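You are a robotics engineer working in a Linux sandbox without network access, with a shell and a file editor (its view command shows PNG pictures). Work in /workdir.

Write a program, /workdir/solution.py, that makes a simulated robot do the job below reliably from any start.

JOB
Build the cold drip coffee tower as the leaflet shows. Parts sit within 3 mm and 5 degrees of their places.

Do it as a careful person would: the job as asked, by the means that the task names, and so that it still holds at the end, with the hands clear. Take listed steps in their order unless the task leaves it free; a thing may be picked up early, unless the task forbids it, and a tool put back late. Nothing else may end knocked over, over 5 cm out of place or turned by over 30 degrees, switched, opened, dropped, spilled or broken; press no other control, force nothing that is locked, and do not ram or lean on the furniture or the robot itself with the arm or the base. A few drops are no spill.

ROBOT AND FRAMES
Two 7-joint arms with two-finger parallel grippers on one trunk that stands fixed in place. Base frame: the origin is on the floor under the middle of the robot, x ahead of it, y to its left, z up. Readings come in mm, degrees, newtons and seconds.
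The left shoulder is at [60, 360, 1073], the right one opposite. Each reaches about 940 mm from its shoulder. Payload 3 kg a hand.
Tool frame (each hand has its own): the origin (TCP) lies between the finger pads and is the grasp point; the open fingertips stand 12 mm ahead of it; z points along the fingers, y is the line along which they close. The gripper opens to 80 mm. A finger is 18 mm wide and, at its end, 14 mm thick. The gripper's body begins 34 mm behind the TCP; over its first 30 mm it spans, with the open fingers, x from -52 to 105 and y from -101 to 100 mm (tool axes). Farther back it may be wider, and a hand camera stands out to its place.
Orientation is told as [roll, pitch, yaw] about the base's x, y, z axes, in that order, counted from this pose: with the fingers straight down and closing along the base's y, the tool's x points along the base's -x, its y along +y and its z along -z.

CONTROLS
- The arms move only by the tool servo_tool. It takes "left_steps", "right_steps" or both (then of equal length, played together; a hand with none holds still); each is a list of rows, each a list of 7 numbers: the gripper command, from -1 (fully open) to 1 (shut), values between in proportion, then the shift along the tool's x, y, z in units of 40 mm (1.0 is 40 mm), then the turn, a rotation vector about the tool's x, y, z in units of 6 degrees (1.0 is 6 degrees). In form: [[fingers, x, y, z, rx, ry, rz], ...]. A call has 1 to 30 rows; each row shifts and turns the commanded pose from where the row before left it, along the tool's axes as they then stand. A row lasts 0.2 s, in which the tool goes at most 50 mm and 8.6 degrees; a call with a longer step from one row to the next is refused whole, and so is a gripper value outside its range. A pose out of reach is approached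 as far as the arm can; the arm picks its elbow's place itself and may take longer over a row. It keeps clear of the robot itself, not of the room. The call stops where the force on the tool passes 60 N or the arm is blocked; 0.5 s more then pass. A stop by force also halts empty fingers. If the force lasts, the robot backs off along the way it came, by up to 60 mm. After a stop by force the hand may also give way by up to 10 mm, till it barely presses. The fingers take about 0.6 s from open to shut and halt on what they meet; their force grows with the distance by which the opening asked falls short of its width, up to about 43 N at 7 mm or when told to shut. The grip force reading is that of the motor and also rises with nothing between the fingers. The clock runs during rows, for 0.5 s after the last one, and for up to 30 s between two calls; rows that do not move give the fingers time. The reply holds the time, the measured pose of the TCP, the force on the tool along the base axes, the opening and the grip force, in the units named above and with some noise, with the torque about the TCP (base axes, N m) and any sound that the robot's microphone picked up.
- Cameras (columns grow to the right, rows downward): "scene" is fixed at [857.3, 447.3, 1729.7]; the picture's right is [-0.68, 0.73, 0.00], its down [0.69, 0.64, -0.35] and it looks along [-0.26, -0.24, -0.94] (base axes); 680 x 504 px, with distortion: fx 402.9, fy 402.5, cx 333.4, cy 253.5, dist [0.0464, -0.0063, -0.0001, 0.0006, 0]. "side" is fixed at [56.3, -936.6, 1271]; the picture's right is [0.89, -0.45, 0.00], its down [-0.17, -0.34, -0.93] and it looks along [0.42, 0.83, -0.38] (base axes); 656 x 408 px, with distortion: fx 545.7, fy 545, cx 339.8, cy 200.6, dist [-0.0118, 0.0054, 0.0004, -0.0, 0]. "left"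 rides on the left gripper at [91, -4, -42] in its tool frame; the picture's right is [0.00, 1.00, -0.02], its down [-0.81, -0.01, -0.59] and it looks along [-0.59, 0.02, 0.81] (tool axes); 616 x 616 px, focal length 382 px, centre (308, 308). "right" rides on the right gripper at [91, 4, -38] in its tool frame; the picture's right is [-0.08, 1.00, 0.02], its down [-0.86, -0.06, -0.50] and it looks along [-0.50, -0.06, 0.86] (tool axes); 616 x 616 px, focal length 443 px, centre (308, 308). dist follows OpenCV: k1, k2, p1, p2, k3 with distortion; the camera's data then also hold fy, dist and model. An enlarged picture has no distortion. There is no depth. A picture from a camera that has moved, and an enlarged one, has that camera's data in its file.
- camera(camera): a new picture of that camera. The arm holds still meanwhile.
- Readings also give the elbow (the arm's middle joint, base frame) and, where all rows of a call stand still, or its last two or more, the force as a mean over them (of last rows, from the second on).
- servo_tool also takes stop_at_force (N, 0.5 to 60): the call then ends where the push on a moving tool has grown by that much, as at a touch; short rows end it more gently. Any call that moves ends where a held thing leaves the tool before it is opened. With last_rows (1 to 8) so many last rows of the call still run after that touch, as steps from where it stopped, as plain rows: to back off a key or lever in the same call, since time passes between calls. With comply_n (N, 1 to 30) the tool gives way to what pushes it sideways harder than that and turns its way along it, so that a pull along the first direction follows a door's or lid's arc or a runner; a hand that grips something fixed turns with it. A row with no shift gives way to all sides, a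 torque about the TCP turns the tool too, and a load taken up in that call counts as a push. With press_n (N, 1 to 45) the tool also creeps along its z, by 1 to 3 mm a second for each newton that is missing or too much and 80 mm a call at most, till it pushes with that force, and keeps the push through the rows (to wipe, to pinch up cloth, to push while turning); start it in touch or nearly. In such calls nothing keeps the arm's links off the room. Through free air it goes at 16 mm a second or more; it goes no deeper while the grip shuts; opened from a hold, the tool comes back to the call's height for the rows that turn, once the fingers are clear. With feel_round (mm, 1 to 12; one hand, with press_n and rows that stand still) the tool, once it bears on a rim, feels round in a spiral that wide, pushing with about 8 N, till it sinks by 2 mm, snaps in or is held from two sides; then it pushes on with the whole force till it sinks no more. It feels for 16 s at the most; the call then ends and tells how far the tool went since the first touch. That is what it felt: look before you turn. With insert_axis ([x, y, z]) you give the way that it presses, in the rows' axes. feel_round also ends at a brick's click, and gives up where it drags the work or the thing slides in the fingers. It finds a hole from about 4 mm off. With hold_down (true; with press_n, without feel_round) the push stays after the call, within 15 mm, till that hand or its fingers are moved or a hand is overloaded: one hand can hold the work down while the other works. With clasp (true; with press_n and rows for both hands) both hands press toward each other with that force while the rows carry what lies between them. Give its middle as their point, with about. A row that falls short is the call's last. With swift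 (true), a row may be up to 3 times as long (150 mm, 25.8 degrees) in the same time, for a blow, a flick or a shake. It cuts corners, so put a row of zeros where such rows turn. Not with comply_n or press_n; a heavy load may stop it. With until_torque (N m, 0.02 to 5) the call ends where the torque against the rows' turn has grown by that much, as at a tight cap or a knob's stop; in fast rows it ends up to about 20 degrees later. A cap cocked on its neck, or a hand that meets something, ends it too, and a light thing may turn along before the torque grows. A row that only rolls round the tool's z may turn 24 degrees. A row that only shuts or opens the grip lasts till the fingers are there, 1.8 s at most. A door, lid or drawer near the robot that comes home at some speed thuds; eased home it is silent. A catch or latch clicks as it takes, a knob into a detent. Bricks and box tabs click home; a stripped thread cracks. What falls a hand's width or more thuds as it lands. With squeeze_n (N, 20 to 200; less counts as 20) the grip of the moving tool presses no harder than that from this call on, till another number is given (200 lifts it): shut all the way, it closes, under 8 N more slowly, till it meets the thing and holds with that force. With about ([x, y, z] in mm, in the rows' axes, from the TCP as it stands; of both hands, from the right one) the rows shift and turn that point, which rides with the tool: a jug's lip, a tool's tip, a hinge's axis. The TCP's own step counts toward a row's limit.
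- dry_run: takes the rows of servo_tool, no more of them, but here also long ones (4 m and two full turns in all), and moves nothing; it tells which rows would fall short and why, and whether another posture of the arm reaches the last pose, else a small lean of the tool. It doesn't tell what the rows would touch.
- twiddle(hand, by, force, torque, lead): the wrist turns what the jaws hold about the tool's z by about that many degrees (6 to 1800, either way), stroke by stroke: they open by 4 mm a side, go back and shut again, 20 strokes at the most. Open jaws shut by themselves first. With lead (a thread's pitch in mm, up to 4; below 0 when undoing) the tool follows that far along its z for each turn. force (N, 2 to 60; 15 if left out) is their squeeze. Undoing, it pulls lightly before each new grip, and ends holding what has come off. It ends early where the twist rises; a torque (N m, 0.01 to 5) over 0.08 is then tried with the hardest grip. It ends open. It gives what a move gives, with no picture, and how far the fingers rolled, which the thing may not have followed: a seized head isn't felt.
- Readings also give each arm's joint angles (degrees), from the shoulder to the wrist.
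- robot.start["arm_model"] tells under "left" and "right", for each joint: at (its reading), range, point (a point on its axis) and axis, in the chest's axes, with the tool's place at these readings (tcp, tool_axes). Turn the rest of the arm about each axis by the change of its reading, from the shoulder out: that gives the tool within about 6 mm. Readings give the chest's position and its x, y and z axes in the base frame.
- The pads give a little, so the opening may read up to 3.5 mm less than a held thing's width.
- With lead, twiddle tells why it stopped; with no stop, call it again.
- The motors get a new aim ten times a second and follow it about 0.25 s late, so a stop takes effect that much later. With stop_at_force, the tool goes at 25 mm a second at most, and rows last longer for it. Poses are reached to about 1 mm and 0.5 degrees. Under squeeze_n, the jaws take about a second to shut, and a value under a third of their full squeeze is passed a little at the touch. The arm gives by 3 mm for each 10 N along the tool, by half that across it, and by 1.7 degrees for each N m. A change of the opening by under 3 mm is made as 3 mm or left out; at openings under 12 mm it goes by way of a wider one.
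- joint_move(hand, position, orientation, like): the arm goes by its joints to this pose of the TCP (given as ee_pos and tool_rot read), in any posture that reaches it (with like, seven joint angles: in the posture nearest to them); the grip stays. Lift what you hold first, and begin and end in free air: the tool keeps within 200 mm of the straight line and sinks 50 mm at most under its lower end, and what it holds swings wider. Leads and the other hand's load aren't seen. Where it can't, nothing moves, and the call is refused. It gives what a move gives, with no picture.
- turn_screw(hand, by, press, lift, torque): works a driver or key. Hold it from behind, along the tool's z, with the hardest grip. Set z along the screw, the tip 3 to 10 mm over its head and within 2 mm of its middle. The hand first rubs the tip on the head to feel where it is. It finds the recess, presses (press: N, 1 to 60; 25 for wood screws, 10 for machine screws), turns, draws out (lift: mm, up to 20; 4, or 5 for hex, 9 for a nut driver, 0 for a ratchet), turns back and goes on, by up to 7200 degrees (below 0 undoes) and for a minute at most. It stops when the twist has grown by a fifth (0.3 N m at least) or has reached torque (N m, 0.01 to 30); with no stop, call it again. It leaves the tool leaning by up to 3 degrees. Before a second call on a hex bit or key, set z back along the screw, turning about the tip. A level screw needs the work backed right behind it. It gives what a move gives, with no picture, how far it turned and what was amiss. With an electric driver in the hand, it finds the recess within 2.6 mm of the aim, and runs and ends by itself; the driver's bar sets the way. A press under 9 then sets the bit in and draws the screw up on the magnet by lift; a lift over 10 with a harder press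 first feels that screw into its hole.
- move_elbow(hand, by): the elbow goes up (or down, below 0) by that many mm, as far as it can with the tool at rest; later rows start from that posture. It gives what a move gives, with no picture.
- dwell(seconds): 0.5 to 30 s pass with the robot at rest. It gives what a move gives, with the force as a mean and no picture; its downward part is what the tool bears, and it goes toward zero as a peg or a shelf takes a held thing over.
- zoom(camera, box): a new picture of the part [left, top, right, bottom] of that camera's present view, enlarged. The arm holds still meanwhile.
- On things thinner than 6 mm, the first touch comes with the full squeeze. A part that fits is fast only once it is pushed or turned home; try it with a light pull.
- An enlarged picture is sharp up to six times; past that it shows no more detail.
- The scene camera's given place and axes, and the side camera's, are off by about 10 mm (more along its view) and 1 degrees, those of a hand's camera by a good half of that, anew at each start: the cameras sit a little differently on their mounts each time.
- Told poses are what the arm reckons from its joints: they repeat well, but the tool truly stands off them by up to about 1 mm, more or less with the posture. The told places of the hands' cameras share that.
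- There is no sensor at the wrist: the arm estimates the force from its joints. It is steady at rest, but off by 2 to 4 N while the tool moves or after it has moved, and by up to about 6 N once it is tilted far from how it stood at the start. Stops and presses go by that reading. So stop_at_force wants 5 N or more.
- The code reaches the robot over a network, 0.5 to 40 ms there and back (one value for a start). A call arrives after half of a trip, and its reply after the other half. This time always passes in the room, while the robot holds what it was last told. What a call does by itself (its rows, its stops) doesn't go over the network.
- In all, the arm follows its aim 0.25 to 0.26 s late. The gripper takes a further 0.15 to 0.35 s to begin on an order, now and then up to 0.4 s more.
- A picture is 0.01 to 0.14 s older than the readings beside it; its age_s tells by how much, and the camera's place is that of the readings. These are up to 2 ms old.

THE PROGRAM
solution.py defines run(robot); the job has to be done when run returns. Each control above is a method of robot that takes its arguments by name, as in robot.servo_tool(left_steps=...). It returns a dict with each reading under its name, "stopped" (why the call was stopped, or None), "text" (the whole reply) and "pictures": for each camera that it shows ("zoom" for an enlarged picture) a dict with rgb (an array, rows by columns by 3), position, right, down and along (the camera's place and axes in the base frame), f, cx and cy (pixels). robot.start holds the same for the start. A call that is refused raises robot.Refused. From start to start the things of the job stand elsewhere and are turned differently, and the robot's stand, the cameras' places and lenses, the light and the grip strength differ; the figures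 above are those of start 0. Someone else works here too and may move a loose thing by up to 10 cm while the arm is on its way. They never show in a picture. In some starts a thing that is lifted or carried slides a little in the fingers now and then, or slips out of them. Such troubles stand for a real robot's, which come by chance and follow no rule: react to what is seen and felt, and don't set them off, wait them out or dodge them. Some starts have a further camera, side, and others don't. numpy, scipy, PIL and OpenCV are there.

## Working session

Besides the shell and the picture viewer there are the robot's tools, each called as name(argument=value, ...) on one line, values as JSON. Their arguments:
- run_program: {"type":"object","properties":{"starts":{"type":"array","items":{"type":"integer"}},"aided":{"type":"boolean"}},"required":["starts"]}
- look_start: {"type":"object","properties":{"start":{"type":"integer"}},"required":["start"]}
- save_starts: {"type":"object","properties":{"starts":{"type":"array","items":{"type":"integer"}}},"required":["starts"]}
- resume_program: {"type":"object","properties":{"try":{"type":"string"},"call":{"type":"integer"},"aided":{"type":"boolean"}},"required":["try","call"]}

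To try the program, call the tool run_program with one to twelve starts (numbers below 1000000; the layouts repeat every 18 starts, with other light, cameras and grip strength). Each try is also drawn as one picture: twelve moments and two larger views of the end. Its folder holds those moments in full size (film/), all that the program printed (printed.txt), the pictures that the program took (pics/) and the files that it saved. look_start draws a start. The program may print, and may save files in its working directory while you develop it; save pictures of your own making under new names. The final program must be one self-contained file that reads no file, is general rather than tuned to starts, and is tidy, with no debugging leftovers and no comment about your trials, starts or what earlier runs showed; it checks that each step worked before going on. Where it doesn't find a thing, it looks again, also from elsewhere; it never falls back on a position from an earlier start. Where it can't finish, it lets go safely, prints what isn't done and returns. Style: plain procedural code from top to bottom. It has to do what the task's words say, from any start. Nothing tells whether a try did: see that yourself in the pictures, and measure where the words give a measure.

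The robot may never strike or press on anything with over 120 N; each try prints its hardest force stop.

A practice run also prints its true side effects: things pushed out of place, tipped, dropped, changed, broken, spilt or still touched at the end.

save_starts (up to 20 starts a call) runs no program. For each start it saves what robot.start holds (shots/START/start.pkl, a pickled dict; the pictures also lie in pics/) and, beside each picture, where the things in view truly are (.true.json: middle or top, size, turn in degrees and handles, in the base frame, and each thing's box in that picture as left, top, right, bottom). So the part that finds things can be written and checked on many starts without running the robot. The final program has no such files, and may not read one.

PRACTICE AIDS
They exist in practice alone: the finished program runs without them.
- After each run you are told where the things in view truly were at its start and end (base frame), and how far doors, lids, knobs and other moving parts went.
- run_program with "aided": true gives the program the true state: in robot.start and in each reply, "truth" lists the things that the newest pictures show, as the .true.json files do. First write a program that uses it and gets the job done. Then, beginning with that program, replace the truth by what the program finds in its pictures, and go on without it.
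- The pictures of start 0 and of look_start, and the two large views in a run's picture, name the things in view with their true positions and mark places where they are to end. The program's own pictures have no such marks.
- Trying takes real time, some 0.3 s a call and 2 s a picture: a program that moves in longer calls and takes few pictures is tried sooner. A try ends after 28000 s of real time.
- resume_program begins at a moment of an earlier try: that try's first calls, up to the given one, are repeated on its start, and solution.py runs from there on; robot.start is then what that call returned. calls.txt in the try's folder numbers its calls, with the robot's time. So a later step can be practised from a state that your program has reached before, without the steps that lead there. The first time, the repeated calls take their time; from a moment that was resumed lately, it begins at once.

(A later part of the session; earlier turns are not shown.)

```bash
cd /workdir; cat > tools.py <<'EOF'
import json,glob,pickle,numpy as np
def truth(s):
    T={}
    out=[]
    for f in sorted(glob.glob(f'/workdir/shots/{s}/pics/*.true.json')):
        for t in json.load(open(f))['things']:
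            k=(t['name'],tuple(t.get('centre',t.get('top',[]))))
            if k not in T:
                T[k]=t; out.append(t)
    return out
EOF
python3 -c "
from tools import *
for s in range(18):
    print('--',s)
    d=pickle.load(open(f'shots/{s}/start.pkl','rb'))
    print(d['left_ee_pos'],d['right_ee_pos'],d['pictures']['scene']['position'],d['pictures']['scene']['rgb'].shape,d['pictures']['left']['f'],d['pictures']['right']['f'],d['pictures']['left']['rgb'].shape)
    for t in sorted(truth(s),key=lambda t:t['name']):
        print('  ',t['name'],t.get('centre'),t.get('size'),t.get('yaw'),t.get('tilt'),t.get('foot_top_z'))
"; python3 -c "
import pickle
d=pickle.load(open('/workdir/shots/0/start.pkl','rb'))
for k,v in d.items():
    if k!='pictures': print(k,v)
print({k:v for k,v in d['pictures']['scene'].items() if k!='rgb'})"
```

```text
-- 0
[589.1, 297.4, 943.9] [544.2, -206.0, 989.4] [ 857.3  447.3 1729.7] (504, 680, 3) 381.5 442.7 (616, 616, 3)
   dark shelf [564.0, 81.0, 697.0] [147.0, 55.0, 13.0] -92.0 0 [691.0, 704.0]
   door lever [327.0, 640.0, 982.0] None None None None
   drip valve [787.0, -39.0, 755.0] [17.0, 17.0, 120.0] 66.0 0 [695.0, 814.0]
   glass carafe [639.0, 223.0, 731.0] [55.0, 55.0, 81.0] 110.0 0 [691.0, 772.0]
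   grounds glass [550.0, -39.0, 720.0] [50.0, 50.0, 58.0] -7.0 0 [691.0, 749.0]
   knock box [745.0, -355.0, 755.0] [116.0, 116.0, 87.0] -112.0 0 [711.0, 798.0]
   knock rod [608.0, -353.0, 724.0] [133.0, 25.0, 25.0] -83.0 0 [711.0, 736.0]
   leaflet [949.0, 150.0, 825.0] [420.0, 189.0, 268.0] -88.0 0 [691.0, 959.0]
   pale shelf [896.0, 431.0, 697.0] [147.0, 55.0, 13.0] -3.0 0 [691.0, 704.0]
   shower screen [815.0, -113.0, 704.0] [41.0, 41.0, 26.0] -76.0 0 [691.0, 717.0]
   tank lid [653.0, -63.0, 700.0] [57.0, 56.0, 18.0] -168.0 0 [691.0, 709.0]
   tower base [718.0, 95.0, 704.0] [157.0, 101.0, 26.0] -94.0 0 [691.0, 717.0]
   tower upright [663.0, 351.0, 696.0] [11.0, 55.0, 216.0] -3.0 90 [691.0, 702.0]
   tower upright [621.0, 432.0, 696.0] [11.0, 55.0, 216.0] -7.0 90 [691.0, 702.0]
   valve holder [787.0, -39.0, 704.0] [51.0, 51.0, 26.0] -72.0 0 [691.0, 717.0]
   water tank [576.0, -165.0, 732.0] [57.0, 57.0, 82.0] -131.0 0 [691.0, 773.0]
-- 1
[548.8, 257.6, 916.8] [668.2, -164.6, 923.5] [ 466.2  198.8 1655.1] (504, 680, 3) 445.6 390.2 (616, 616, 3)
   dark shelf [826.0, 291.0, 646.0] [144.0, 54.0, 13.0] -83.0 0 [639.0, 652.0]
   door lever [389.0, 615.0, 941.0] None None None None
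   drip valve [816.0, -74.0, 701.0] [16.0, 16.0, 116.0] 96.0 0 [643.0, 759.0]
   glass carafe [705.0, -4.0, 679.0] [54.0, 54.0, 78.0] 44.0 0 [639.0, 718.0]
   grounds glass [567.0, 20.0, 668.0] [49.0, 49.0, 56.0] 119.0 0 [639.0, 696.0]
   knock box [822.0, -375.0, 726.0] [115.0, 115.0, 86.0] -83.0 0 [683.0, 769.0]
   knock rod [635.0, -340.0, 695.0] [132.0, 25.0, 25.0] -112.0 0 [683.0, 708.0]
   pale shelf [595.0, 192.0, 646.0] [144.0, 54.0, 13.0] -79.0 0 [639.0, 652.0]
   shower screen [870.0, -133.0, 652.0] [41.0, 41.0, 25.0] -40.0 0 [639.0, 665.0]
   tank lid [717.0, -162.0, 648.0] [56.0, 54.0, 17.0] -158.0 0 [639.0, 657.0]
   tower base [753.0, 113.0, 652.0] [153.0, 99.0, 25.0] -160.0 0 [639.0, 665.0]
   tower upright [662.0, 320.0, 645.0] [11.0, 54.0, 210.0] 0.0 90 [639.0, 650.0]
   tower upright [654.0, 421.0, 645.0] [11.0, 54.0, 210.0] 10.0 90 [639.0, 650.0]
   valve holder [816.0, -74.0, 652.0] [50.0, 50.0, 25.0] -90.0 0 [639.0, 665.0]
   water tank [622.0, -146.0, 679.0] [56.0, 56.0, 80.0] -73.0 0 [639.0, 719.0]
-- 2
[610.6, 322.7, 1073.0] [563.9, -227.0, 1010.7] [ 234.1  355.6 2125.3] (504, 680, 3) 386.2 413.8 (616, 616, 3)
   dark shelf [850.0, 241.0, 770.0] [179.0, 67.0, 14.0] -71.0 0 [763.0, 777.0]
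   door lever [374.0, 618.0, 1058.0] None None None None
   drip valve [848.0, -39.0, 830.0] [20.0, 20.0, 126.0] 133.0 0 [767.0, 893.0]
   glass carafe [669.0, -111.0, 806.0] [67.0, 67.0, 85.0] -56.0 0 [763.0, 848.0]
   grounds glass [621.0, -220.0, 794.0] [60.0, 60.0, 61.0] -92.0 0 [763.0, 824.0]
   knock box [834.0, -460.0, 811.0] [118.0, 118.0, 88.0] -61.0 0 [766.0, 855.0]
   knock rod [666.0, -491.0, 779.0] [136.0, 26.0, 26.0] -126.0 0 [766.0, 792.0]
   pale shelf [573.0, 119.0, 770.0] [179.0, 67.0, 14.0] -65.0 0 [763.0, 777.0]
   shower screen [579.0, -97.0, 777.0] [50.0, 50.0, 28.0] -108.0 0 [763.0, 791.0]
   tank lid [733.0, -203.0, 773.0] [69.0, 67.0, 19.0] -78.0 0 [763.0, 782.0]
   tower base [730.0, 76.0, 777.0] [190.0, 123.0, 28.0] 113.0 0 [763.0, 791.0]
   tower upright [659.0, 332.0, 770.0] [13.0, 67.0, 227.0] 1.0 90 [763.0, 777.0]
   tower upright [684.0, 437.0, 770.0] [13.0, 67.0, 227.0] -27.0 90 [763.0, 777.0]
   tumbler [899.0, 466.0, 811.0] [83.0, 81.0, 95.0] 62.0 0 [763.0, 859.0]
   valve holder [848.0, -39.0, 777.0] [61.0, 61.0, 28.0] -60.0 0 [763.0, 791.0]
   water tank [889.0, -262.0, 807.0] [69.0, 69.0, 87.0] -174.0 0 [763.0, 850.0]
-- 3
[501.5, 204.0, 1048.1] [575.8, -336.0, 1076.1] [ 480.1  341.5 1834.9] (504, 680, 3) 407.1 463.7 (616, 616, 3)
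   dark shelf [809.0, 125.0, 761.0] [170.0, 64.0, 16.0] 12.0 0 [753.0, 769.0]
   door lever [403.0, 582.0, 1100.0] None None None None
   drip valve [810.0, -192.0, 829.0] [19.0, 19.0, 143.0] 164.0 0 [758.0, 901.0]
   glass carafe [659.0, -108.0, 801.0] [64.0, 64.0, 97.0] 80.0 0 [753.0, 850.0]
   grounds glass [605.0, -267.0, 788.0] [57.0, 57.0, 69.0] -149.0 0 [753.0, 822.0]
   knock box [849.0, -556.0, 844.0] [122.0, 122.0, 91.0] -65.0 0 [798.0, 889.0]
   knock rod [641.0, -617.0, 811.0] [140.0, 26.0, 26.0] -113.0 0 [798.0, 824.0]
   pale shelf [771.0, 227.0, 761.0] [170.0, 64.0, 16.0] -1.0 0 [753.0, 769.0]
   shower screen [704.0, -339.0, 769.0] [48.0, 48.0, 31.0] 76.0 0 [753.0, 784.0]
   tank lid [873.0, -365.0, 764.0] [66.0, 64.0, 21.0] -42.0 0 [753.0, 774.0]
   tower base [799.0, -36.0, 769.0] [181.0, 117.0, 31.0] -95.0 0 [753.0, 784.0]
   tower upright [616.0, 67.0, 759.0] [13.0, 64.0, 258.0] -95.0 90 [753.0, 766.0]
   tower upright [812.0, 342.0, 759.0] [13.0, 64.0, 258.0] -36.0 90 [753.0, 766.0]
   valve holder [810.0, -192.0, 769.0] [58.0, 58.0, 31.0] -93.0 0 [753.0, 784.0]
   water tank [684.0, -198.0, 802.0] [66.0, 66.0, 98.0] -170.0 0 [753.0, 852.0]
-- 4
[478.1, 257.7, 1185.4] [547.2, -143.0, 1152.3] [ 459.3  247.3 1959.7] (504, 680, 3) 453.3 418.0 (616, 616, 3)
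   dark shelf [581.0, 152.0, 856.0] [177.0, 67.0, 15.0] 83.0 0 [849.0, 864.0]
   drip valve [827.0, -92.0, 924.0] [20.0, 20.0, 141.0] -13.0 0 [853.0, 994.0]
   glass carafe [573.0, -54.0, 896.0] [67.0, 67.0, 95.0] -161.0 0 [849.0, 944.0]
   grounds glass [690.0, -74.0, 883.0] [60.0, 60.0, 68.0] 113.0 0 [849.0, 917.0]
   knock box [714.0, -388.0, 833.0] [129.0, 129.0, 96.0] -77.0 0 [785.0, 881.0]
   knock rod [538.0, -384.0, 799.0] [148.0, 28.0, 28.0] -122.0 0 [785.0, 813.0]
   pale shelf [887.0, 502.0, 856.0] [177.0, 67.0, 15.0] -97.0 0 [849.0, 864.0]
   shower screen [812.0, -169.0, 864.0] [50.0, 50.0, 31.0] -56.0 0 [849.0, 880.0]
   tank lid [717.0, -179.0, 859.0] [69.0, 67.0, 21.0] -123.0 0 [849.0, 870.0]
   tower base [724.0, 143.0, 864.0] [188.0, 122.0, 31.0] -87.0 0 [849.0, 880.0]
   tower upright [683.0, 364.0, 855.0] [13.0, 67.0, 255.0] 24.0 90 [849.0, 862.0]
   tower upright [685.0, 490.0, 855.0] [13.0, 67.0, 255.0] 13.0 90 [849.0, 862.0]
   valve holder [827.0, -92.0, 864.0] [61.0, 61.0, 31.0] -105.0 0 [849.0, 880.0]
   water tank [837.0, 177.0, 897.0] [69.0, 69.0, 97.0] 104.0 0 [849.0, 946.0]
-- 5
[481.8, 228.4, 1014.0] [517.8, -214.6, 1029.6] [ 642.4  -12.7 1838.4] (504, 680, 3) 399.7 443.6 (616, 616, 3)
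   dark shelf [799.0, 165.0, 762.0] [177.0, 66.0, 16.0] -177.0 0 [754.0, 770.0]
   door lever [349.0, 619.0, 1097.0] None None None None
   drip valve [832.0, -122.0, 833.0] [20.0, 20.0, 148.0] -146.0 0 [759.0, 907.0]
   glass carafe [635.0, -130.0, 804.0] [66.0, 66.0, 100.0] -136.0 0 [754.0, 854.0]
   grounds glass [736.0, -156.0, 790.0] [60.0, 60.0, 72.0] -89.0 0 [754.0, 826.0]
   knock rod [685.0, -546.0, 809.0] [151.0, 28.0, 28.0] -122.0 0 [795.0, 823.0]
   pale shelf [595.0, 37.0, 762.0] [177.0, 66.0, 16.0] -90.0 0 [754.0, 770.0]
   shower screen [594.0, -268.0, 770.0] [50.0, 50.0, 32.0] 104.0 0 [754.0, 786.0]
   tank lid [747.0, -305.0, 765.0] [68.0, 67.0, 22.0] 142.0 0 [754.0, 776.0]
   tower base [804.0, 32.0, 770.0] [188.0, 121.0, 32.0] 172.0 0 [754.0, 786.0]
   tower upright [696.0, 262.0, 761.0] [13.0, 66.0, 267.0] -6.0 90 [754.0, 767.0]
   tower upright [684.0, 370.0, 761.0] [13.0, 66.0, 267.0] -21.0 90 [754.0, 767.0]
   valve holder [832.0, -122.0, 770.0] [61.0, 61.0, 32.0] -91.0 0 [754.0, 786.0]
   water tank [817.0, -210.0, 805.0] [68.0, 68.0, 102.0] 63.0 0 [754.0, 856.0]
-- 6
[484.4, 449.0, 1093.8] [484.1, -29.7, 1131.4] [ 740.9  257.3 1948.5] (504, 680, 3) 433.4 444.9 (616, 616, 3)
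   dark shelf [759.0, 520.0, 844.0] [162.0, 61.0, 15.0] -105.0 0 [837.0, 851.0]
   drip valve [824.0, 185.0, 907.0] [18.0, 18.0, 133.0] 139.0 0 [841.0, 974.0]
   glass carafe [591.0, -65.0, 882.0] [61.0, 61.0, 90.0] -106.0 0 [837.0, 926.0]
   grounds glass [730.0, -4.0, 869.0] [55.0, 55.0, 65.0] 24.0 0 [837.0, 901.0]
   knock rod [633.0, -244.0, 808.0] [142.0, 27.0, 27.0] -47.0 0 [795.0, 822.0]
   pale shelf [590.0, 546.0, 844.0] [162.0, 61.0, 15.0] 16.0 0 [837.0, 851.0]
   shower screen [532.0, 244.0, 851.0] [46.0, 46.0, 29.0] 7.0 0 [837.0, 866.0]
   tank lid [568.0, 138.0, 847.0] [63.0, 61.0, 20.0] 68.0 0 [837.0, 856.0]
   tower base [622.0, 362.0, 851.0] [172.0, 112.0, 29.0] -175.0 0 [837.0, 866.0]
   tower upright [700.0, 206.0, 843.0] [12.0, 61.0, 240.0] 53.0 90 [837.0, 849.0]
   tower upright [689.0, 664.0, 843.0] [12.0, 61.0, 240.0] 21.0 90 [837.0, 849.0]
   water tank [841.0, 27.0, 882.0] [63.0, 63.0, 92.0] -156.0 0 [837.0, 928.0]
-- 7
[611.0, 254.5, 989.0] [497.3, -164.7, 1079.0] [ 236.5  400.3 2109. ] (504, 680, 3) 477.8 443.1 (616, 616, 3)
   dark shelf [786.0, 162.0, 744.0] [166.0, 62.0, 15.0] 12.0 0 [737.0, 752.0]
   drip valve [857.0, -77.0, 810.0] [19.0, 19.0, 137.0] -145.0 0 [741.0, 878.0]
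   glass carafe [656.0, -163.0, 783.0] [62.0, 62.0, 93.0] -62.0 0 [737.0, 829.0]
   grounds glass [571.0, -44.0, 770.0] [56.0, 56.0, 67.0] -88.0 0 [737.0, 803.0]
   knock rod [580.0, -439.0, 780.0] [141.0, 26.0, 26.0] -87.0 0 [766.0, 793.0]
   pale shelf [594.0, 170.0, 744.0] [166.0, 62.0, 15.0] 95.0 0 [737.0, 752.0]
   shower screen [909.0, -240.0, 752.0] [47.0, 47.0, 30.0] -25.0 0 [737.0, 767.0]
   tank lid [630.0, -259.0, 747.0] [64.0, 63.0, 20.0] 77.0 0 [737.0, 757.0]
   tower base [724.0, -15.0, 752.0] [177.0, 114.0, 30.0] 106.0 0 [737.0, 767.0]
   tower upright [671.0, 329.0, 743.0] [12.0, 62.0, 248.0] 9.0 90 [737.0, 749.0]
   tower upright [762.0, 430.0, 743.0] [12.0, 62.0, 248.0] 13.0 90 [737.0, 749.0]
   water tank [735.0, -159.0, 784.0] [64.0, 64.0, 94.0] 160.0 0 [737.0, 831.0]
-- 8
[549.8, 335.2, 1098.7] [410.3, -591.0, 1058.0] [ 657.7 -185.  2020.1] (504, 680, 3) 428.3 433.6 (616, 616, 3)
   dark shelf [836.0, 380.0, 811.0] [170.0, 64.0, 14.0] 95.0 0 [804.0, 818.0]
   drip valve [837.0, 132.0, 872.0] [19.0, 19.0, 128.0] 51.0 0 [808.0, 936.0]
   glass carafe [853.0, -18.0, 847.0] [64.0, 64.0, 87.0] 130.0 0 [804.0, 890.0]
   grounds glass [739.0, -43.0, 835.0] [57.0, 57.0, 62.0] 96.0 0 [804.0, 866.0]
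   knock rod [652.0, -413.0, 790.0] [138.0, 26.0, 26.0] -59.0 0 [777.0, 803.0]
   pale shelf [581.0, 220.0, 811.0] [170.0, 64.0, 14.0] -114.0 0 [804.0, 818.0]
   shower screen [586.0, -26.0, 818.0] [48.0, 48.0, 28.0] 100.0 0 [804.0, 832.0]
   tank lid [785.0, -176.0, 813.0] [66.0, 64.0, 19.0] 120.0 0 [804.0, 823.0]
   tower base [714.0, 189.0, 818.0] [181.0, 117.0, 28.0] -95.0 0 [804.0, 832.0]
   tower upright [672.0, 369.0, 810.0] [13.0, 64.0, 232.0] -13.0 90 [804.0, 817.0]
   tower upright [663.0, 472.0, 810.0] [13.0, 64.0, 232.0] -13.0 90 [804.0, 817.0]
   valve holder [837.0, 132.0, 818.0] [59.0, 59.0, 28.0] -85.0 0 [804.0, 832.0]
   water tank [600.0, -168.0, 848.0] [66.0, 66.0, 88.0] 156.0 0 [804.0, 892.0]
-- 9
[507.1, 197.9, 1034.5] [512.5, -200.6, 1036.9] [ 443.8  153.4 1780.6] (504, 680, 3) 411.6 397.9 (616, 616, 3)
   dark shelf [807.0, 70.0, 746.0] [137.0, 51.0, 13.0] 102.0 0 [739.0, 753.0]
   door lever [392.0, 556.0, 952.0] None None None None
   drip valve [815.0, -115.0, 805.0] [15.0, 15.0, 123.0] -33.0 0 [743.0, 866.0]
   glass carafe [766.0, -242.0, 781.0] [51.0, 51.0, 83.0] 96.0 0 [739.0, 822.0]
   grounds glass [559.0, -235.0, 769.0] [46.0, 46.0, 59.0] -76.0 0 [739.0, 799.0]
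   knock rod [611.0, -442.0, 704.0] [129.0, 24.0, 24.0] -35.0 0 [692.0, 717.0]
   pale shelf [557.0, 57.0, 746.0] [137.0, 51.0, 13.0] 87.0 0 [739.0, 753.0]
   shower screen [553.0, -126.0, 753.0] [38.0, 38.0, 27.0] 155.0 0 [739.0, 766.0]
   tank lid [746.0, -88.0, 749.0] [53.0, 52.0, 18.0] -164.0 0 [739.0, 758.0]
   tower base [669.0, 73.0, 753.0] [145.0, 94.0, 27.0] 95.0 0 [739.0, 766.0]
   tower upright [657.0, 251.0, 745.0] [10.0, 51.0, 221.0] 6.0 90 [739.0, 750.0]
   tower upright [701.0, 343.0, 745.0] [10.0, 51.0, 221.0] -14.0 90 [739.0, 750.0]
   valve holder [815.0, -115.0, 753.0] [47.0, 47.0, 27.0] -84.0 0 [739.0, 766.0]
   water tank [678.0, -229.0, 782.0] [53.0, 53.0, 84.0] -157.0 0 [739.0, 824.0]
-- 10
[603.8, 312.2, 957.8] [631.8, -243.4, 953.9] [ 404.2   19.9 1693.6] (504, 680, 3) 420.1 420.1 (616, 616, 3)
   dark shelf [664.0, 69.0, 714.0] [143.0, 54.0, 14.0] -101.0 0 [707.0, 721.0]
   door lever [465.0, 591.0, 945.0] None None None None
   drip valve [796.0, -112.0, 774.0] [16.0, 16.0, 126.0] -73.0 0 [711.0, 837.0]
   glass carafe [696.0, -211.0, 750.0] [54.0, 54.0, 85.0] 32.0 0 [707.0, 792.0]
   grounds glass [833.0, -192.0, 738.0] [48.0, 48.0, 61.0] 167.0 0 [707.0, 768.0]
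   knock box [779.0, -447.0, 728.0] [111.0, 111.0, 83.0] -131.0 0 [687.0, 770.0]
   knock rod [641.0, -420.0, 699.0] [127.0, 24.0, 24.0] -136.0 0 [687.0, 711.0]
   pale shelf [649.0, 191.0, 714.0] [143.0, 54.0, 14.0] 173.0 0 [707.0, 721.0]
   shower screen [591.0, -225.0, 721.0] [40.0, 40.0, 28.0] -52.0 0 [707.0, 735.0]
   tank lid [617.0, -93.0, 716.0] [56.0, 54.0, 19.0] 104.0 0 [707.0, 726.0]
   tower base [809.0, 100.0, 721.0] [152.0, 99.0, 28.0] -10.0 0 [707.0, 735.0]
   tower upright [745.0, 271.0, 712.0] [11.0, 54.0, 228.0] -12.0 90 [707.0, 718.0]
   tower upright [765.0, 344.0, 712.0] [11.0, 54.0, 228.0] -25.0 90 [707.0, 718.0]
   valve holder [796.0, -112.0, 721.0] [49.0, 49.0, 28.0] -62.0 0 [707.0, 735.0]
   water tank [725.0, -61.0, 750.0] [56.0, 56.0, 87.0] -19.0 0 [707.0, 794.0]
-- 11
[494.9, 308.2, 1109.3] [419.7, -576.4, 1114.7] [ 387.8 -239.  1975.3] (504, 680, 3) 452.8 442.3 (616, 616, 3)
   dark shelf [813.0, 361.0, 781.0] [144.0, 54.0, 13.0] -95.0 0 [774.0, 787.0]
   door lever [341.0, 661.0, 987.0] None None None None
   drip valve [726.0, -106.0, 836.0] [16.0, 16.0, 117.0] 137.0 0 [778.0, 895.0]
   glass carafe [854.0, 34.0, 814.0] [54.0, 54.0, 79.0] -74.0 0 [774.0, 853.0]
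   grounds glass [572.0, 13.0, 803.0] [49.0, 49.0, 57.0] 70.0 0 [774.0, 831.0]
   pale shelf [614.0, 153.0, 781.0] [144.0, 54.0, 13.0] -136.0 0 [774.0, 787.0]
   shower screen [705.0, 26.0, 787.0] [40.0, 40.0, 26.0] -16.0 0 [774.0, 800.0]
   tank lid [778.0, 2.0, 783.0] [56.0, 54.0, 17.0] -164.0 0 [774.0, 792.0]
   tower base [780.0, 151.0, 787.0] [153.0, 99.0, 26.0] -141.0 0 [774.0, 800.0]
   tower upright [662.0, 363.0, 780.0] [11.0, 54.0, 211.0] 19.0 90 [774.0, 785.0]
   tower upright [734.0, 494.0, 780.0] [11.0, 54.0, 211.0] -7.0 90 [774.0, 785.0]
   water tank [614.0, -103.0, 814.0] [56.0, 56.0, 81.0] 115.0 0 [774.0, 855.0]
-- 12
[503.4, 181.9, 1005.0] [457.7, -254.8, 992.8] [ 301.7  125.7 2089.2] (504, 680, 3) 427.6 383.1 (616, 616, 3)
   dark shelf [664.0, 16.0, 725.0] [141.0, 53.0, 12.0] -85.0 0 [719.0, 731.0]
   door lever [481.0, 555.0, 967.0] None None None None
   drip valve [771.0, -152.0, 779.0] [16.0, 16.0, 112.0] -116.0 0 [723.0, 835.0]
   glass carafe [852.0, -55.0, 757.0] [53.0, 53.0, 76.0] -92.0 0 [719.0, 795.0]
   grounds glass [577.0, -259.0, 746.0] [48.0, 48.0, 54.0] 49.0 0 [719.0, 773.0]
   knock rod [638.0, -505.0, 716.0] [138.0, 26.0, 26.0] -46.0 0 [703.0, 729.0]
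   pale shelf [893.0, 246.0, 725.0] [141.0, 53.0, 12.0] -98.0 0 [719.0, 731.0]
   shower screen [902.0, -210.0, 731.0] [40.0, 40.0, 25.0] -145.0 0 [719.0, 744.0]
   tank lid [764.0, -235.0, 727.0] [55.0, 53.0, 17.0] 171.0 0 [719.0, 736.0]
   tower base [768.0, 80.0, 731.0] [150.0, 97.0, 25.0] 91.0 0 [719.0, 744.0]
   tower upright [712.0, 237.0, 724.0] [11.0, 53.0, 202.0] -7.0 90 [719.0, 730.0]
   tower upright [785.0, 375.0, 724.0] [11.0, 53.0, 202.0] -2.0 90 [719.0, 730.0]
   valve holder [771.0, -152.0, 731.0] [48.0, 48.0, 25.0] -85.0 0 [719.0, 744.0]
   water tank [688.0, -108.0, 758.0] [55.0, 55.0, 77.0] 107.0 0 [719.0, 796.0]
-- 13
[496.8, 298.9, 1102.7] [562.8, -195.8, 1150.4] [ 476.1  282.9 1880.7] (504, 680, 3) 447.8 480.2 (616, 616, 3)
   dark shelf [870.0, 256.0, 846.0] [174.0, 65.0, 15.0] -100.0 0 [838.0, 854.0]
   door lever [391.0, 703.0, 1101.0] None None None None
   drip valve [681.0, -97.0, 912.0] [20.0, 20.0, 140.0] -65.0 0 [843.0, 982.0]
   glass carafe [583.0, -24.0, 885.0] [65.0, 65.0, 94.0] -95.0 0 [838.0, 932.0]
   grounds glass [812.0, -80.0, 872.0] [59.0, 59.0, 68.0] -16.0 0 [838.0, 906.0]
   knock rod [581.0, -436.0, 814.0] [139.0, 26.0, 26.0] -91.0 0 [801.0, 827.0]
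   pale shelf [600.0, 122.0, 846.0] [174.0, 65.0, 15.0] 76.0 0 [838.0, 854.0]
   shower screen [655.0, -237.0, 854.0] [49.0, 49.0, 31.0] -119.0 0 [838.0, 869.0]
   tank lid [767.0, -245.0, 849.0] [67.0, 66.0, 21.0] 28.0 0 [838.0, 859.0]
   tower base [789.0, 57.0, 854.0] [185.0, 120.0, 31.0] -87.0 0 [838.0, 869.0]
   tower upright [678.0, 286.0, 845.0] [13.0, 65.0, 252.0] 0.0 90 [838.0, 851.0]
   tower upright [721.0, 415.0, 845.0] [13.0, 65.0, 252.0] -18.0 90 [838.0, 851.0]
   valve holder [681.0, -97.0, 854.0] [60.0, 60.0, 31.0] -110.0 0 [838.0, 869.0]
   water tank [601.0, -141.0, 886.0] [67.0, 67.0, 96.0] -46.0 0 [838.0, 934.0]
-- 14
[472.7, 319.2, 973.7] [568.8, -167.1, 1016.8] [ 376.7  343.6 1704.5] (504, 680, 3) 400.4 408.3 (616, 616, 3)
   dark shelf [696.0, 417.0, 724.0] [151.0, 57.0, 12.0] 149.0 0 [718.0, 730.0]
   door lever [359.0, 627.0, 981.0] None None None None
   drip valve [833.0, -9.0, 778.0] [17.0, 17.0, 114.0] -74.0 0 [721.0, 835.0]
   glass carafe [756.0, -27.0, 756.0] [57.0, 57.0, 77.0] -72.0 0 [718.0, 795.0]
   grounds glass [616.0, -193.0, 745.0] [51.0, 51.0, 55.0] -138.0 0 [718.0, 773.0]
   knock rod [716.0, -381.0, 725.0] [139.0, 26.0, 26.0] -69.0 0 [712.0, 738.0]
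   pale shelf [608.0, 73.0, 724.0] [151.0, 57.0, 12.0] 104.0 0 [718.0, 730.0]
   shower screen [846.0, -154.0, 730.0] [42.0, 42.0, 25.0] -100.0 0 [718.0, 743.0]
   tank lid [786.0, -111.0, 726.0] [58.0, 57.0, 17.0] -49.0 0 [718.0, 735.0]
   tower base [709.0, 116.0, 730.0] [160.0, 104.0, 25.0] -69.0 0 [718.0, 743.0]
   tower upright [679.0, 295.0, 723.0] [11.0, 57.0, 205.0] 7.0 90 [718.0, 729.0]
   tower upright [827.0, 262.0, 723.0] [11.0, 57.0, 205.0] 102.0 90 [718.0, 729.0]
   valve holder [833.0, -9.0, 730.0] [52.0, 52.0, 25.0] -89.0 0 [718.0, 743.0]
   washing-up liquid [608.0, -418.0, 820.0] [75.0, 48.0, 216.0] -74.0 0 [712.0, 928.0]
   water tank [600.0, -54.0, 757.0] [58.0, 58.0, 78.0] -75.0 0 [718.0, 796.0]
-- 15
[456.1, 325.7, 1146.4] [613.4, -61.8, 1131.2] [ 624.3  358.  1849.2] (504, 680, 3) 425.6 395.1 (616, 616, 3)
   dark shelf [583.0, 222.0, 798.0] [160.0, 60.0, 15.0] -50.0 0 [791.0, 805.0]
   drip valve [814.0, 75.0, 861.0] [18.0, 18.0, 133.0] -38.0 0 [795.0, 928.0]
   glass carafe [553.0, -120.0, 836.0] [60.0, 60.0, 90.0] 16.0 0 [791.0, 880.0]
   grounds glass [627.0, -4.0, 823.0] [54.0, 54.0, 64.0] -38.0 0 [791.0, 855.0]
   knock box [794.0, -273.0, 812.0] [118.0, 118.0, 88.0] -96.0 0 [768.0, 856.0]
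   pale shelf [816.0, 451.0, 798.0] [160.0, 60.0, 15.0] 87.0 0 [791.0, 805.0]
   shower screen [560.0, 76.0, 805.0] [45.0, 45.0, 29.0] -134.0 0 [791.0, 820.0]
   spray bottle [923.0, -65.0, 931.0] [115.0, 60.0, 280.0] -41.0 0 [791.0, 1071.0]
   tank lid [736.0, -44.0, 801.0] [62.0, 60.0, 20.0] -99.0 0 [791.0, 810.0]
   tower base [710.0, 300.0, 805.0] [170.0, 110.0, 29.0] -86.0 0 [791.0, 820.0]
   tower upright [626.0, 428.0, 797.0] [12.0, 60.0, 240.0] 12.0 90 [791.0, 803.0]
   tower upright [606.0, 590.0, 797.0] [12.0, 60.0, 240.0] -1.0 90 [791.0, 803.0]
   valve holder [814.0, 75.0, 805.0] [55.0, 55.0, 29.0] -94.0 0 [791.0, 820.0]
   water tank [690.0, 142.0, 836.0] [62.0, 62.0, 91.0] -59.0 0 [791.0, 882.0]
-- 16
[427.3, 323.5, 1177.5] [495.7, -156.4, 1091.4] [ 438.5   -2.  1886.3] (504, 680, 3) 380.6 456.3 (616, 616, 3)
   dark shelf [595.0, 110.0, 848.0] [159.0, 60.0, 16.0] 90.0 0 [840.0, 856.0]
   door lever [373.0, 737.0, 1080.0] None None None None
   drip valve [834.0, -46.0, 917.0] [18.0, 18.0, 145.0] 60.0 0 [845.0, 990.0]
   glass carafe [603.0, 254.0, 889.0] [60.0, 60.0, 98.0] -33.0 0 [840.0, 938.0]
   grounds glass [579.0, -15.0, 875.0] [54.0, 54.0, 70.0] 159.0 0 [840.0, 910.0]
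   knock rod [661.0, -443.0, 796.0] [144.0, 27.0, 27.0] -48.0 0 [783.0, 810.0]
   pale shelf [868.0, 427.0, 848.0] [159.0, 60.0, 16.0] -98.0 0 [840.0, 856.0]
   shower screen [889.0, -150.0, 856.0] [45.0, 45.0, 32.0] -157.0 0 [840.0, 872.0]
   tank lid [686.0, -142.0, 851.0] [62.0, 60.0, 22.0] -31.0 0 [840.0, 862.0]
   tower base [770.0, 204.0, 856.0] [169.0, 109.0, 32.0] 11.0 0 [840.0, 872.0]
   tower upright [679.0, 384.0, 846.0] [12.0, 60.0, 262.0] 1.0 90 [840.0, 852.0]
   tower upright [671.0, 485.0, 846.0] [12.0, 60.0, 262.0] 14.0 90 [840.0, 852.0]
   valve holder [834.0, -46.0, 856.0] [55.0, 55.0, 32.0] -118.0 0 [840.0, 872.0]
   water tank [697.0, -50.0, 890.0] [62.0, 62.0, 100.0] 34.0 0 [840.0, 940.0]
-- 17
[508.5, 188.2, 1117.6] [570.5, -242.7, 1129.2] [ 235.8  230.9 2187. ] (504, 680, 3) 396.8 408.8 (616, 616, 3)
   dark shelf [867.0, 226.0, 833.0] [161.0, 60.0, 16.0] -96.0 0 [825.0, 841.0]
   door lever [362.0, 582.0, 1094.0] None None None None
   drip valve [813.0, -146.0, 903.0] [18.0, 18.0, 148.0] -176.0 0 [829.0, 977.0]
   glass carafe [628.0, -107.0, 874.0] [60.0, 60.0, 100.0] -63.0 0 [825.0, 924.0]
   grounds glass [668.0, -236.0, 860.0] [54.0, 54.0, 72.0] 167.0 0 [825.0, 896.0]
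   pale shelf [579.0, 51.0, 833.0] [161.0, 60.0, 16.0] -93.0 0 [825.0, 841.0]
   shower screen [740.0, -302.0, 841.0] [45.0, 45.0, 32.0] -173.0 0 [825.0, 857.0]
   tank lid [575.0, -190.0, 836.0] [62.0, 61.0, 22.0] 30.0 0 [825.0, 847.0]
   tower base [768.0, 26.0, 841.0] [171.0, 111.0, 32.0] 174.0 0 [825.0, 857.0]
   tower upright [675.0, 247.0, 831.0] [12.0, 60.0, 267.0] 8.0 90 [825.0, 837.0]
   tower upright [753.0, 390.0, 831.0] [12.0, 60.0, 267.0] 11.0 90 [825.0, 837.0]
   valve holder [813.0, -146.0, 841.0] [55.0, 55.0, 32.0] -84.0 0 [825.0, 857.0]
   water tank [811.0, -254.0, 875.0] [62.0, 62.0, 102.0] -160.0 0 [825.0, 926.0]
stopped None
text clock: 0.0
left_ee_pos: [589.1, 297.4, 943.9]
left_tool_rot: [0.0, 0.0, -0.1]
left_ft_force: [0.0, 0.0, 0.0]
left_torque: [0.0, 0.0, 0.0]
left_gripper_width: 80.1
left_gripper_force: 0.1
left_joint angles: [4.7, 7.5, 2.0, 129.6, -0.4, 42.9, 6.9]
left_elbow: [181.9, 347.1, 1376.0]
right_ee_pos: [544.2, -206.0, 989.4]
right_tool_rot: [0.0, 0.0, -0.1]
right_ft_force: [0.0, 0.0, 0.0]
right_torque: [0.0, 0.0, 0.0]
right_gripper_width: 80.1
right_gripper_force: 0.1
right_joint angles: [13.6, -0.7, 4.0, 132.4, 0.1, 48.3, 17.6]
right_elbow: [135.0, -336.0, 1390.0]
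chest position: [0.0, -0.1, 1072.9]
chest axes: [[1.0, -0.0002, 0.0], [0.0002, 1.0, 0.0], [0.0, 0.0, 1.0]]
clock 0.0
left_ee_pos [589.1, 297.4, 943.9]
left_tool_rot [0.0, 0.0, -0.1]
left_ft_force [0.0, 0.0, 0.0]
left_torque [0.0, 0.0, 0.0]
left_gripper_width 80.1
left_gripper_force 0.1
left_joint angles [4.7, 7.5, 2.0, 129.6, -0.4, 42.9, 6.9]
left_elbow [181.9, 347.1, 1376.0]
right_ee_pos [544.2, -206.0, 989.4]
right_tool_rot [0.0, 0.0, -0.1]
right_ft_force [0.0, 0.0, 0.0]
right_torque [0.0, 0.0, 0.0]
right_gripper_width 80.1
right_gripper_force 0.1
right_joint angles [13.6, -0.7, 4.0, 132.4, 0.1, 48.3, 17.6]
right_elbow [135.0, -336.0, 1390.0]
chest position [0.0, -0.1, 1072.9]
chest axes [[1.0, -0.0002, 0.0], [0.0002, 1.0, 0.0], [0.0, 0.0, 1.0]]
arm_model {'left': {'at': [4.72, 7.45, 2.01, 129.63, -0.38, 42.91, 6.89], 'range': [[-164.0, 164.0], [-99.0, 99.0], [-164.0, 164.0], [6.0, 174.0], [-164.0, 164.0], [-33.0, 179.0], [-209.0, 119.0]], 'point': [[60.0, 360.0, 0.0], [60.0, 360.0, 0.0], [100.8, 356.6, 313.3], [182.1, 347.0, 302.6], [501.7, 308.4, 77.6], [501.7, 308.4, 77.6], [589.0, 297.6, -29.4]], 'axis': [[0.0, 0.0, -1.0], [0.0823, 0.9966, 0.0], [-0.1293, 0.0107, -0.9916], [0.1169, 0.9931, -0.0046], [-0.6759, 0.0829, 0.7323], [0.1218, 0.9926, 0.0], [-0.0002, 0.0, 1.0]], 'slides': [False, False, False, False, False, False, False], 'tcp': [589.1, 297.6, -129.4], 'tool_axes': [[-1.0, 0.0019, -0.0002], [0.0019, 1.0, 0.0], [0.0002, 0.0, -1.0]]}, 'right': {'at': [13.61, -0.74, 4.02, 132.42, 0.13, 48.34, 17.6], 'range': [[-164.0, 164.0], [-99.0, 99.0], [-164.0, 164.0], [6.0, 174.0], [-164.0, 164.0], [-33.0, 179.0], [-209.0, 119.0]], 'point': [[60.0, -360.0, 0.0], [60.0, -360.0, 0.0], [56.1, -361.0, 316.0], [134.7, -336.0, 317.0], [460.3, -232.7, 123.3], [460.3, -232.7, 123.3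], [544.2, -206.1, 16.2]], 'axis': [[0.0, 0.0, 1.0], [-0.2353, 0.9719, 0.0], [-0.0125, -0.003, 0.9999], [-0.3028, 0.9531, -0.0009], [0.7119, 0.2256, -0.6651], [-0.3014, 0.9535, 0.0007], [-0.0007, 0.0005, -1.0]], 'slides': [False, False, False, False, False, False, False], 'tcp': [544.1, -206.1, -83.8], 'tool_axes': [[-1.0, 0.0011, 0.0007], [0.0011, 1.0, 0.0005], [-0.0007, 0.0005, -1.0]]}}
{'position': array([ 857.3,  447.3, 1729.7]), 'right': array([-0.6816,  0.7317,  0.    ]), 'down': array([ 0.685 ,  0.6381, -0.3516]), 'along': array([-0.2572, -0.2396, -0.9362]), 'f': 402.9, 'cx': 333.4, 'cy': 253.5, 'fy': 402.5, 'dist': array([ 0.0464, -0.0063, -0.0001,  0.0006,  0.    ]), 'model': 'radial', 'age_s': 0.05}
```

```bash
cd /workdir; mkdir -p v; python3 -c "
import cv2,numpy as np
for k in range(3):
    ims=[cv2.resize(cv2.imread(f'shots/{s}/pics/000_scene.png'),(660,490)) for s in range(6*k,6*k+6)]
    cv2.imwrite(f'v/sc{k}.png',np.vstack([np.hstack(ims[:3]),np.hstack(ims[3:])]))
"
```

```text
(no output)
```

View /workdir/v/sc0.png

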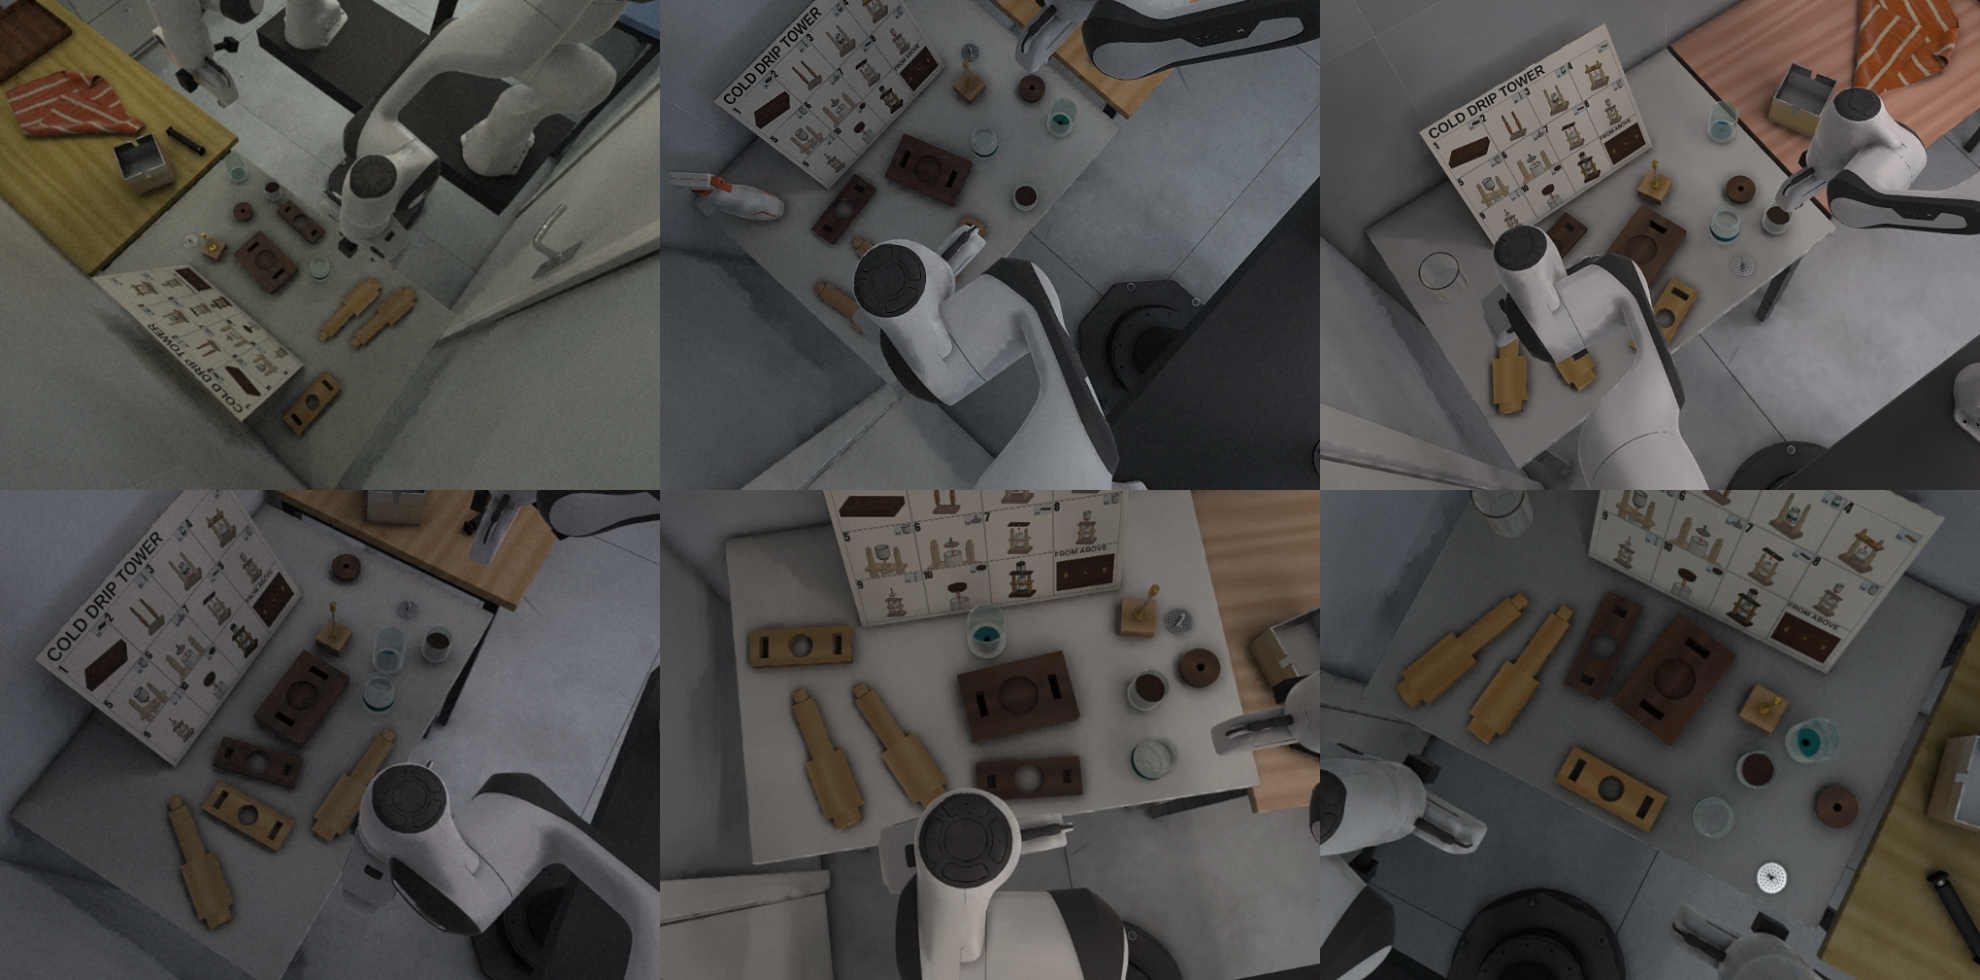

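```bash
cd /workdir; cat > solution.py <<'EOF'
import numpy as np, cv2
from scipy.spatial.transform import Rotation as Rot
R0=np.diag([-1.,1,-1])
def run(robot):
    r=robot.start
    print(r['left_ee_pos'])
    try:
        r=robot.joint_move(hand='left',position=[720,150,960],orientation=[0,-25,0])
        print(r['text'])
    except robot.Refused as e: print(e)
    r=robot.camera(camera='left')
    print(r['text'], r.keys())
    robot.zoom(camera='left',box=[0,50,308,358])
    robot.zoom(camera='left',box=[308,50,616,358])
    robot.zoom(camera='left',box=[0,258,308,566])
    r=robot.zoom(camera='left',box=[308,258,616,566])
    print({k:(v if k!='rgb' else v.shape) for k,v in r['pictures']['zoom'].items()})
    r=robot.zoom(camera='scene',box=[93,272,313,443])
    print({k:(v if k!='rgb' else v.shape) for k,v in r['pictures']['zoom'].items()})
    r=robot.zoom(camera='scene',box=[180,140,350,310])
    r=robot.servo_tool(left_steps=[[-1,0,0,-0.5,0,0,0]])
    print(r['text'], r.keys(), r['pictures'].keys())
EOF
```

```text
(no output)
```

run_program(starts=[0])

```text
start 0: the program ran to its end; ended at 2 s after 9 calls; force stops 0; side effects: none; picture: runs/002_start0/film.png
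truly, at the start (base frame, mm): tower base middle [718.0, 95.0, 704.0], turned -94.0 degrees; tower upright middle [663.0, 351.0, 696.0], turned -3.0 degrees; tower upright middle [621.0, 432.0, 696.0], turned -7.0 degrees; pale shelf middle [896.0, 431.0, 697.0], turned -3.0 degrees; dark shelf middle [564.0, 81.0, 697.0], turned -92.0 degrees; glass carafe middle [639.0, 223.0, 731.0], turned 110.0 degrees; grounds glass middle [550.0, -39.0, 720.0], turned -7.0 degrees; shower screen middle [815.0, -113.0, 704.0], turned -76.0 degrees; water tank middle [576.0, -165.0, 732.0], turned -131.0 degrees; drip valve middle [787.0, -39.0, 755.0], turned 66.0 degrees; tank lid middle [653.0, -63.0, 700.0], turned -168.0 degrees; knock rod middle [608.0, -353.0, 724.0], turned -83.0 degrees; knock box middle [745.0, -355.0, 755.0], turned -112.0 degrees; valve holder middle [787.0, -39.0, 704.0], turned -72.0 degrees; leaflet middle [949.0, 150.0, 825.0], turned -88.0 degrees; door lever middle [327.0, 640.0, 982.0], turned to -0.0 degrees (shut 0.0, open 40.0)
truly, at the end (base frame, mm): tower base middle [718.0, 95.0, 704.0], turned -94.0 degrees; tower upright middle [663.0, 351.0, 696.0], turned -3.0 degrees; tower upright middle [621.0, 432.0, 696.0], turned -7.0 degrees; pale shelf middle [896.0, 431.0, 697.0], turned -3.0 degrees; dark shelf middle [564.0, 81.0, 697.0], turned -92.0 degrees; glass carafe middle [639.0, 223.0, 731.0], turned 110.0 degrees; grounds glass middle [550.0, -39.0, 720.0], turned -7.0 degrees; shower screen middle [815.0, -113.0, 704.0], turned -76.0 degrees; water tank middle [576.0, -165.0, 732.0], turned -131.0 degrees; drip valve middle [787.0, -39.0, 755.0], turned 66.0 degrees; tank lid middle [653.0, -63.0, 700.0], turned -168.0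 degrees; leaflet middle [949.0, 150.0, 825.0], turned -88.0 degrees; knock rod middle [608.0, -353.0, 724.0], turned -83.0 degrees; valve holder middle [787.0, -39.0, 704.0], turned -72.0 degrees; knock box middle [745.0, -355.0, 755.0], turned -112.0 degrees
truly, parts that move: door lever turns from 0 (shut) to 40 (open) degrees: -0 at the start, -0 to -0 on the way, -0 at the end
[589.1, 297.4, 943.9]
clock: 1.5
left_ee_pos: [720.5, 150.1, 959.7]
left_tool_rot: [0.1, -24.6, 0.0]
left_ft_force: [-3.1, -0.5, 2.7]
left_torque: [0.07, -0.01, -0.02]
left_gripper_width: 80.1
left_gripper_force: 0.1
left_joint angles: [26.2, 23.8, -8.8, 111.6, -11.5, 21.9, 28.7]
left_elbow: [247.0, 281.9, 1329.0]
right_ee_pos: [544.0, -206.6, 989.3]
right_tool_rot: [0.0, 0.0, -0.1]
right_ft_force: [1.2, -0.7, 0.9]
right_torque: [0.06, 0.08, -0.04]
right_gripper_width: 80.1
right_gripper_force: 0.1
right_joint angles: [13.6, -0.8, 4.0, 132.5, 0.1, 48.3, 17.6]
right_elbow: [134.1, -336.1, 1390.2]
chest position: [0.0, -0.1, 1072.9]
chest axes: [[1.0, -0.0002, 0.0], [0.0002, 1.0, 0.0], [0.0, 0.0, 1.0]]
taken dict_keys(['stopped', 'text', 'taken', 'pictures'])
{'position': array([620.2, 145.6, 960.6]), 'right': array([-0.012 ,  0.9997,  0.0217]), 'down': array([ 0.4896, -0.0131,  0.8718]), 'along': array([ 0.8718,  0.0211, -0.4893]), 'f': 762.9, 'cx': 0.0, 'cy': 100.0, 'age_s': 0.041, 'rgb': (616, 616, 3)}
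{'position': array([ 857.3,  447.3, 1729.7]), 'right': array([-0.6816,  0.7317,  0.    ]), 'down': array([ 0.685 ,  0.6381, -0.3516]), 'along': array([-0.2572, -0.2396, -0.9362]), 'f': 1203.9, 'cx': 724.3, 'cy': -54.7, 'age_s': 0.033, 'rgb': (507, 680, 3)}
clock: 2.5
left_ee_pos: [711.3, 149.9, 978.0]
left_tool_rot: [0.0, -24.8, 0.1]
left_ft_force: [-0.5, -0.2, 2.1]
left_torque: [0.14, 0.19, 0.02]
left_gripper_width: 80.1
left_gripper_force: 0.0
left_joint angles: [26.8, 20.7, -9.0, 113.4, -12.0, 23.0, 29.2]
left_elbow: [234.0, 287.1, 1340.1]
right_ee_pos: [544.2, -206.2, 989.2]
right_tool_rot: [0.0, 0.1, -0.1]
right_ft_force: [0.2, 0.5, 2.0]
right_torque: [-0.17, 0.05, -0.02]
right_gripper_width: 80.1
right_gripper_force: 0.0
right_joint angles: [13.6, -0.8, 4.0, 132.4, 0.1, 48.4, 17.6]
right_elbow: [135.0, -336.0, 1390.1]
left joints allow a turn about the tool's z of: [260.0, -130.0]
chest position: [0.2, -0.1, 1072.9]
chest axes: [[1.0, 0.0, -0.0002], [0.0, 1.0, 0.0], [0.0002, 0.0, 1.0]] dict_keys(['stopped', 'text', 'clock', 'left_ee_pos', 'left_tool_rot', 'left_ft_force', 'left_torque', 'left_gripper_width', 'left_gripper_force', 'left_joint angles', 'left_elbow', 'right_ee_pos', 'right_tool_rot', 'right_ft_force', 'right_torque', 'right_gripper_width', 'right_gripper_force', 'right_joint angles', 'right_elbow', "left joints allow a turn about the tool's z of", 'chest position', 'chest axes', 'pictures']) dict_keys([])
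```

```bash
cd /workdir; ls -R runs/002_start0; cat runs/002_start0/calls.txt; python3 -c "
import cv2,glob,numpy as np
fs=sorted(glob.glob('runs/002_start0/pics/*zoom*.png'));print(fs)
i=[cv2.imread(f) for f in fs]
m=np.vstack([np.hstack(i[:2])[:416],np.hstack(i[2:4])])[::-1,::-1]
cv2.imwrite('v/leaf.png',np.clip(m*1.6,0,255))
"
```

```text
runs/002_start0:
calls.txt
film
film.png
pics
printed.txt
solution.py

runs/002_start0/film:
00_0s.png
01_0s.png
02_0s.png
03_0s.png
04_0s.png
05_0s.png
06_2s.png
07_2s.png
08_2s.png
09_2s.png
10_2s.png
11_2s.png

runs/002_start0/pics:
000_left.json
000_left.png
000_right.json
000_right.png
000_scene.json
000_scene.png
000_side.json
000_side.png
002_left.json
002_left.png
003_zoom.json
003_zoom.png
004_zoom.json
004_zoom.png
005_zoom.json
005_zoom.png
006_zoom.json
006_zoom.png
007_zoom.json
007_zoom.png
008_zoom.json
008_zoom.png
1 1.5 s joint_move
2 1.6 s camera
3 1.6 s zoom
4 1.6 s zoom
5 1.6 s zoom
6 1.7 s zoom
7 1.7 s zoom
8 1.7 s zoom
9 2.5 s servo_tool
['runs/002_start0/pics/003_zoom.png', 'runs/002_start0/pics/004_zoom.png', 'runs/002_start0/pics/005_zoom.png', 'runs/002_start0/pics/006_zoom.png', 'runs/002_start0/pics/007_zoom.png', 'runs/002_start0/pics/008_zoom.png'][ WARN:0@0.130] global loadsave.cpp:1063 imwrite_ Unsupported depth image for selected encoder is fallbacked to CV_8U.
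```

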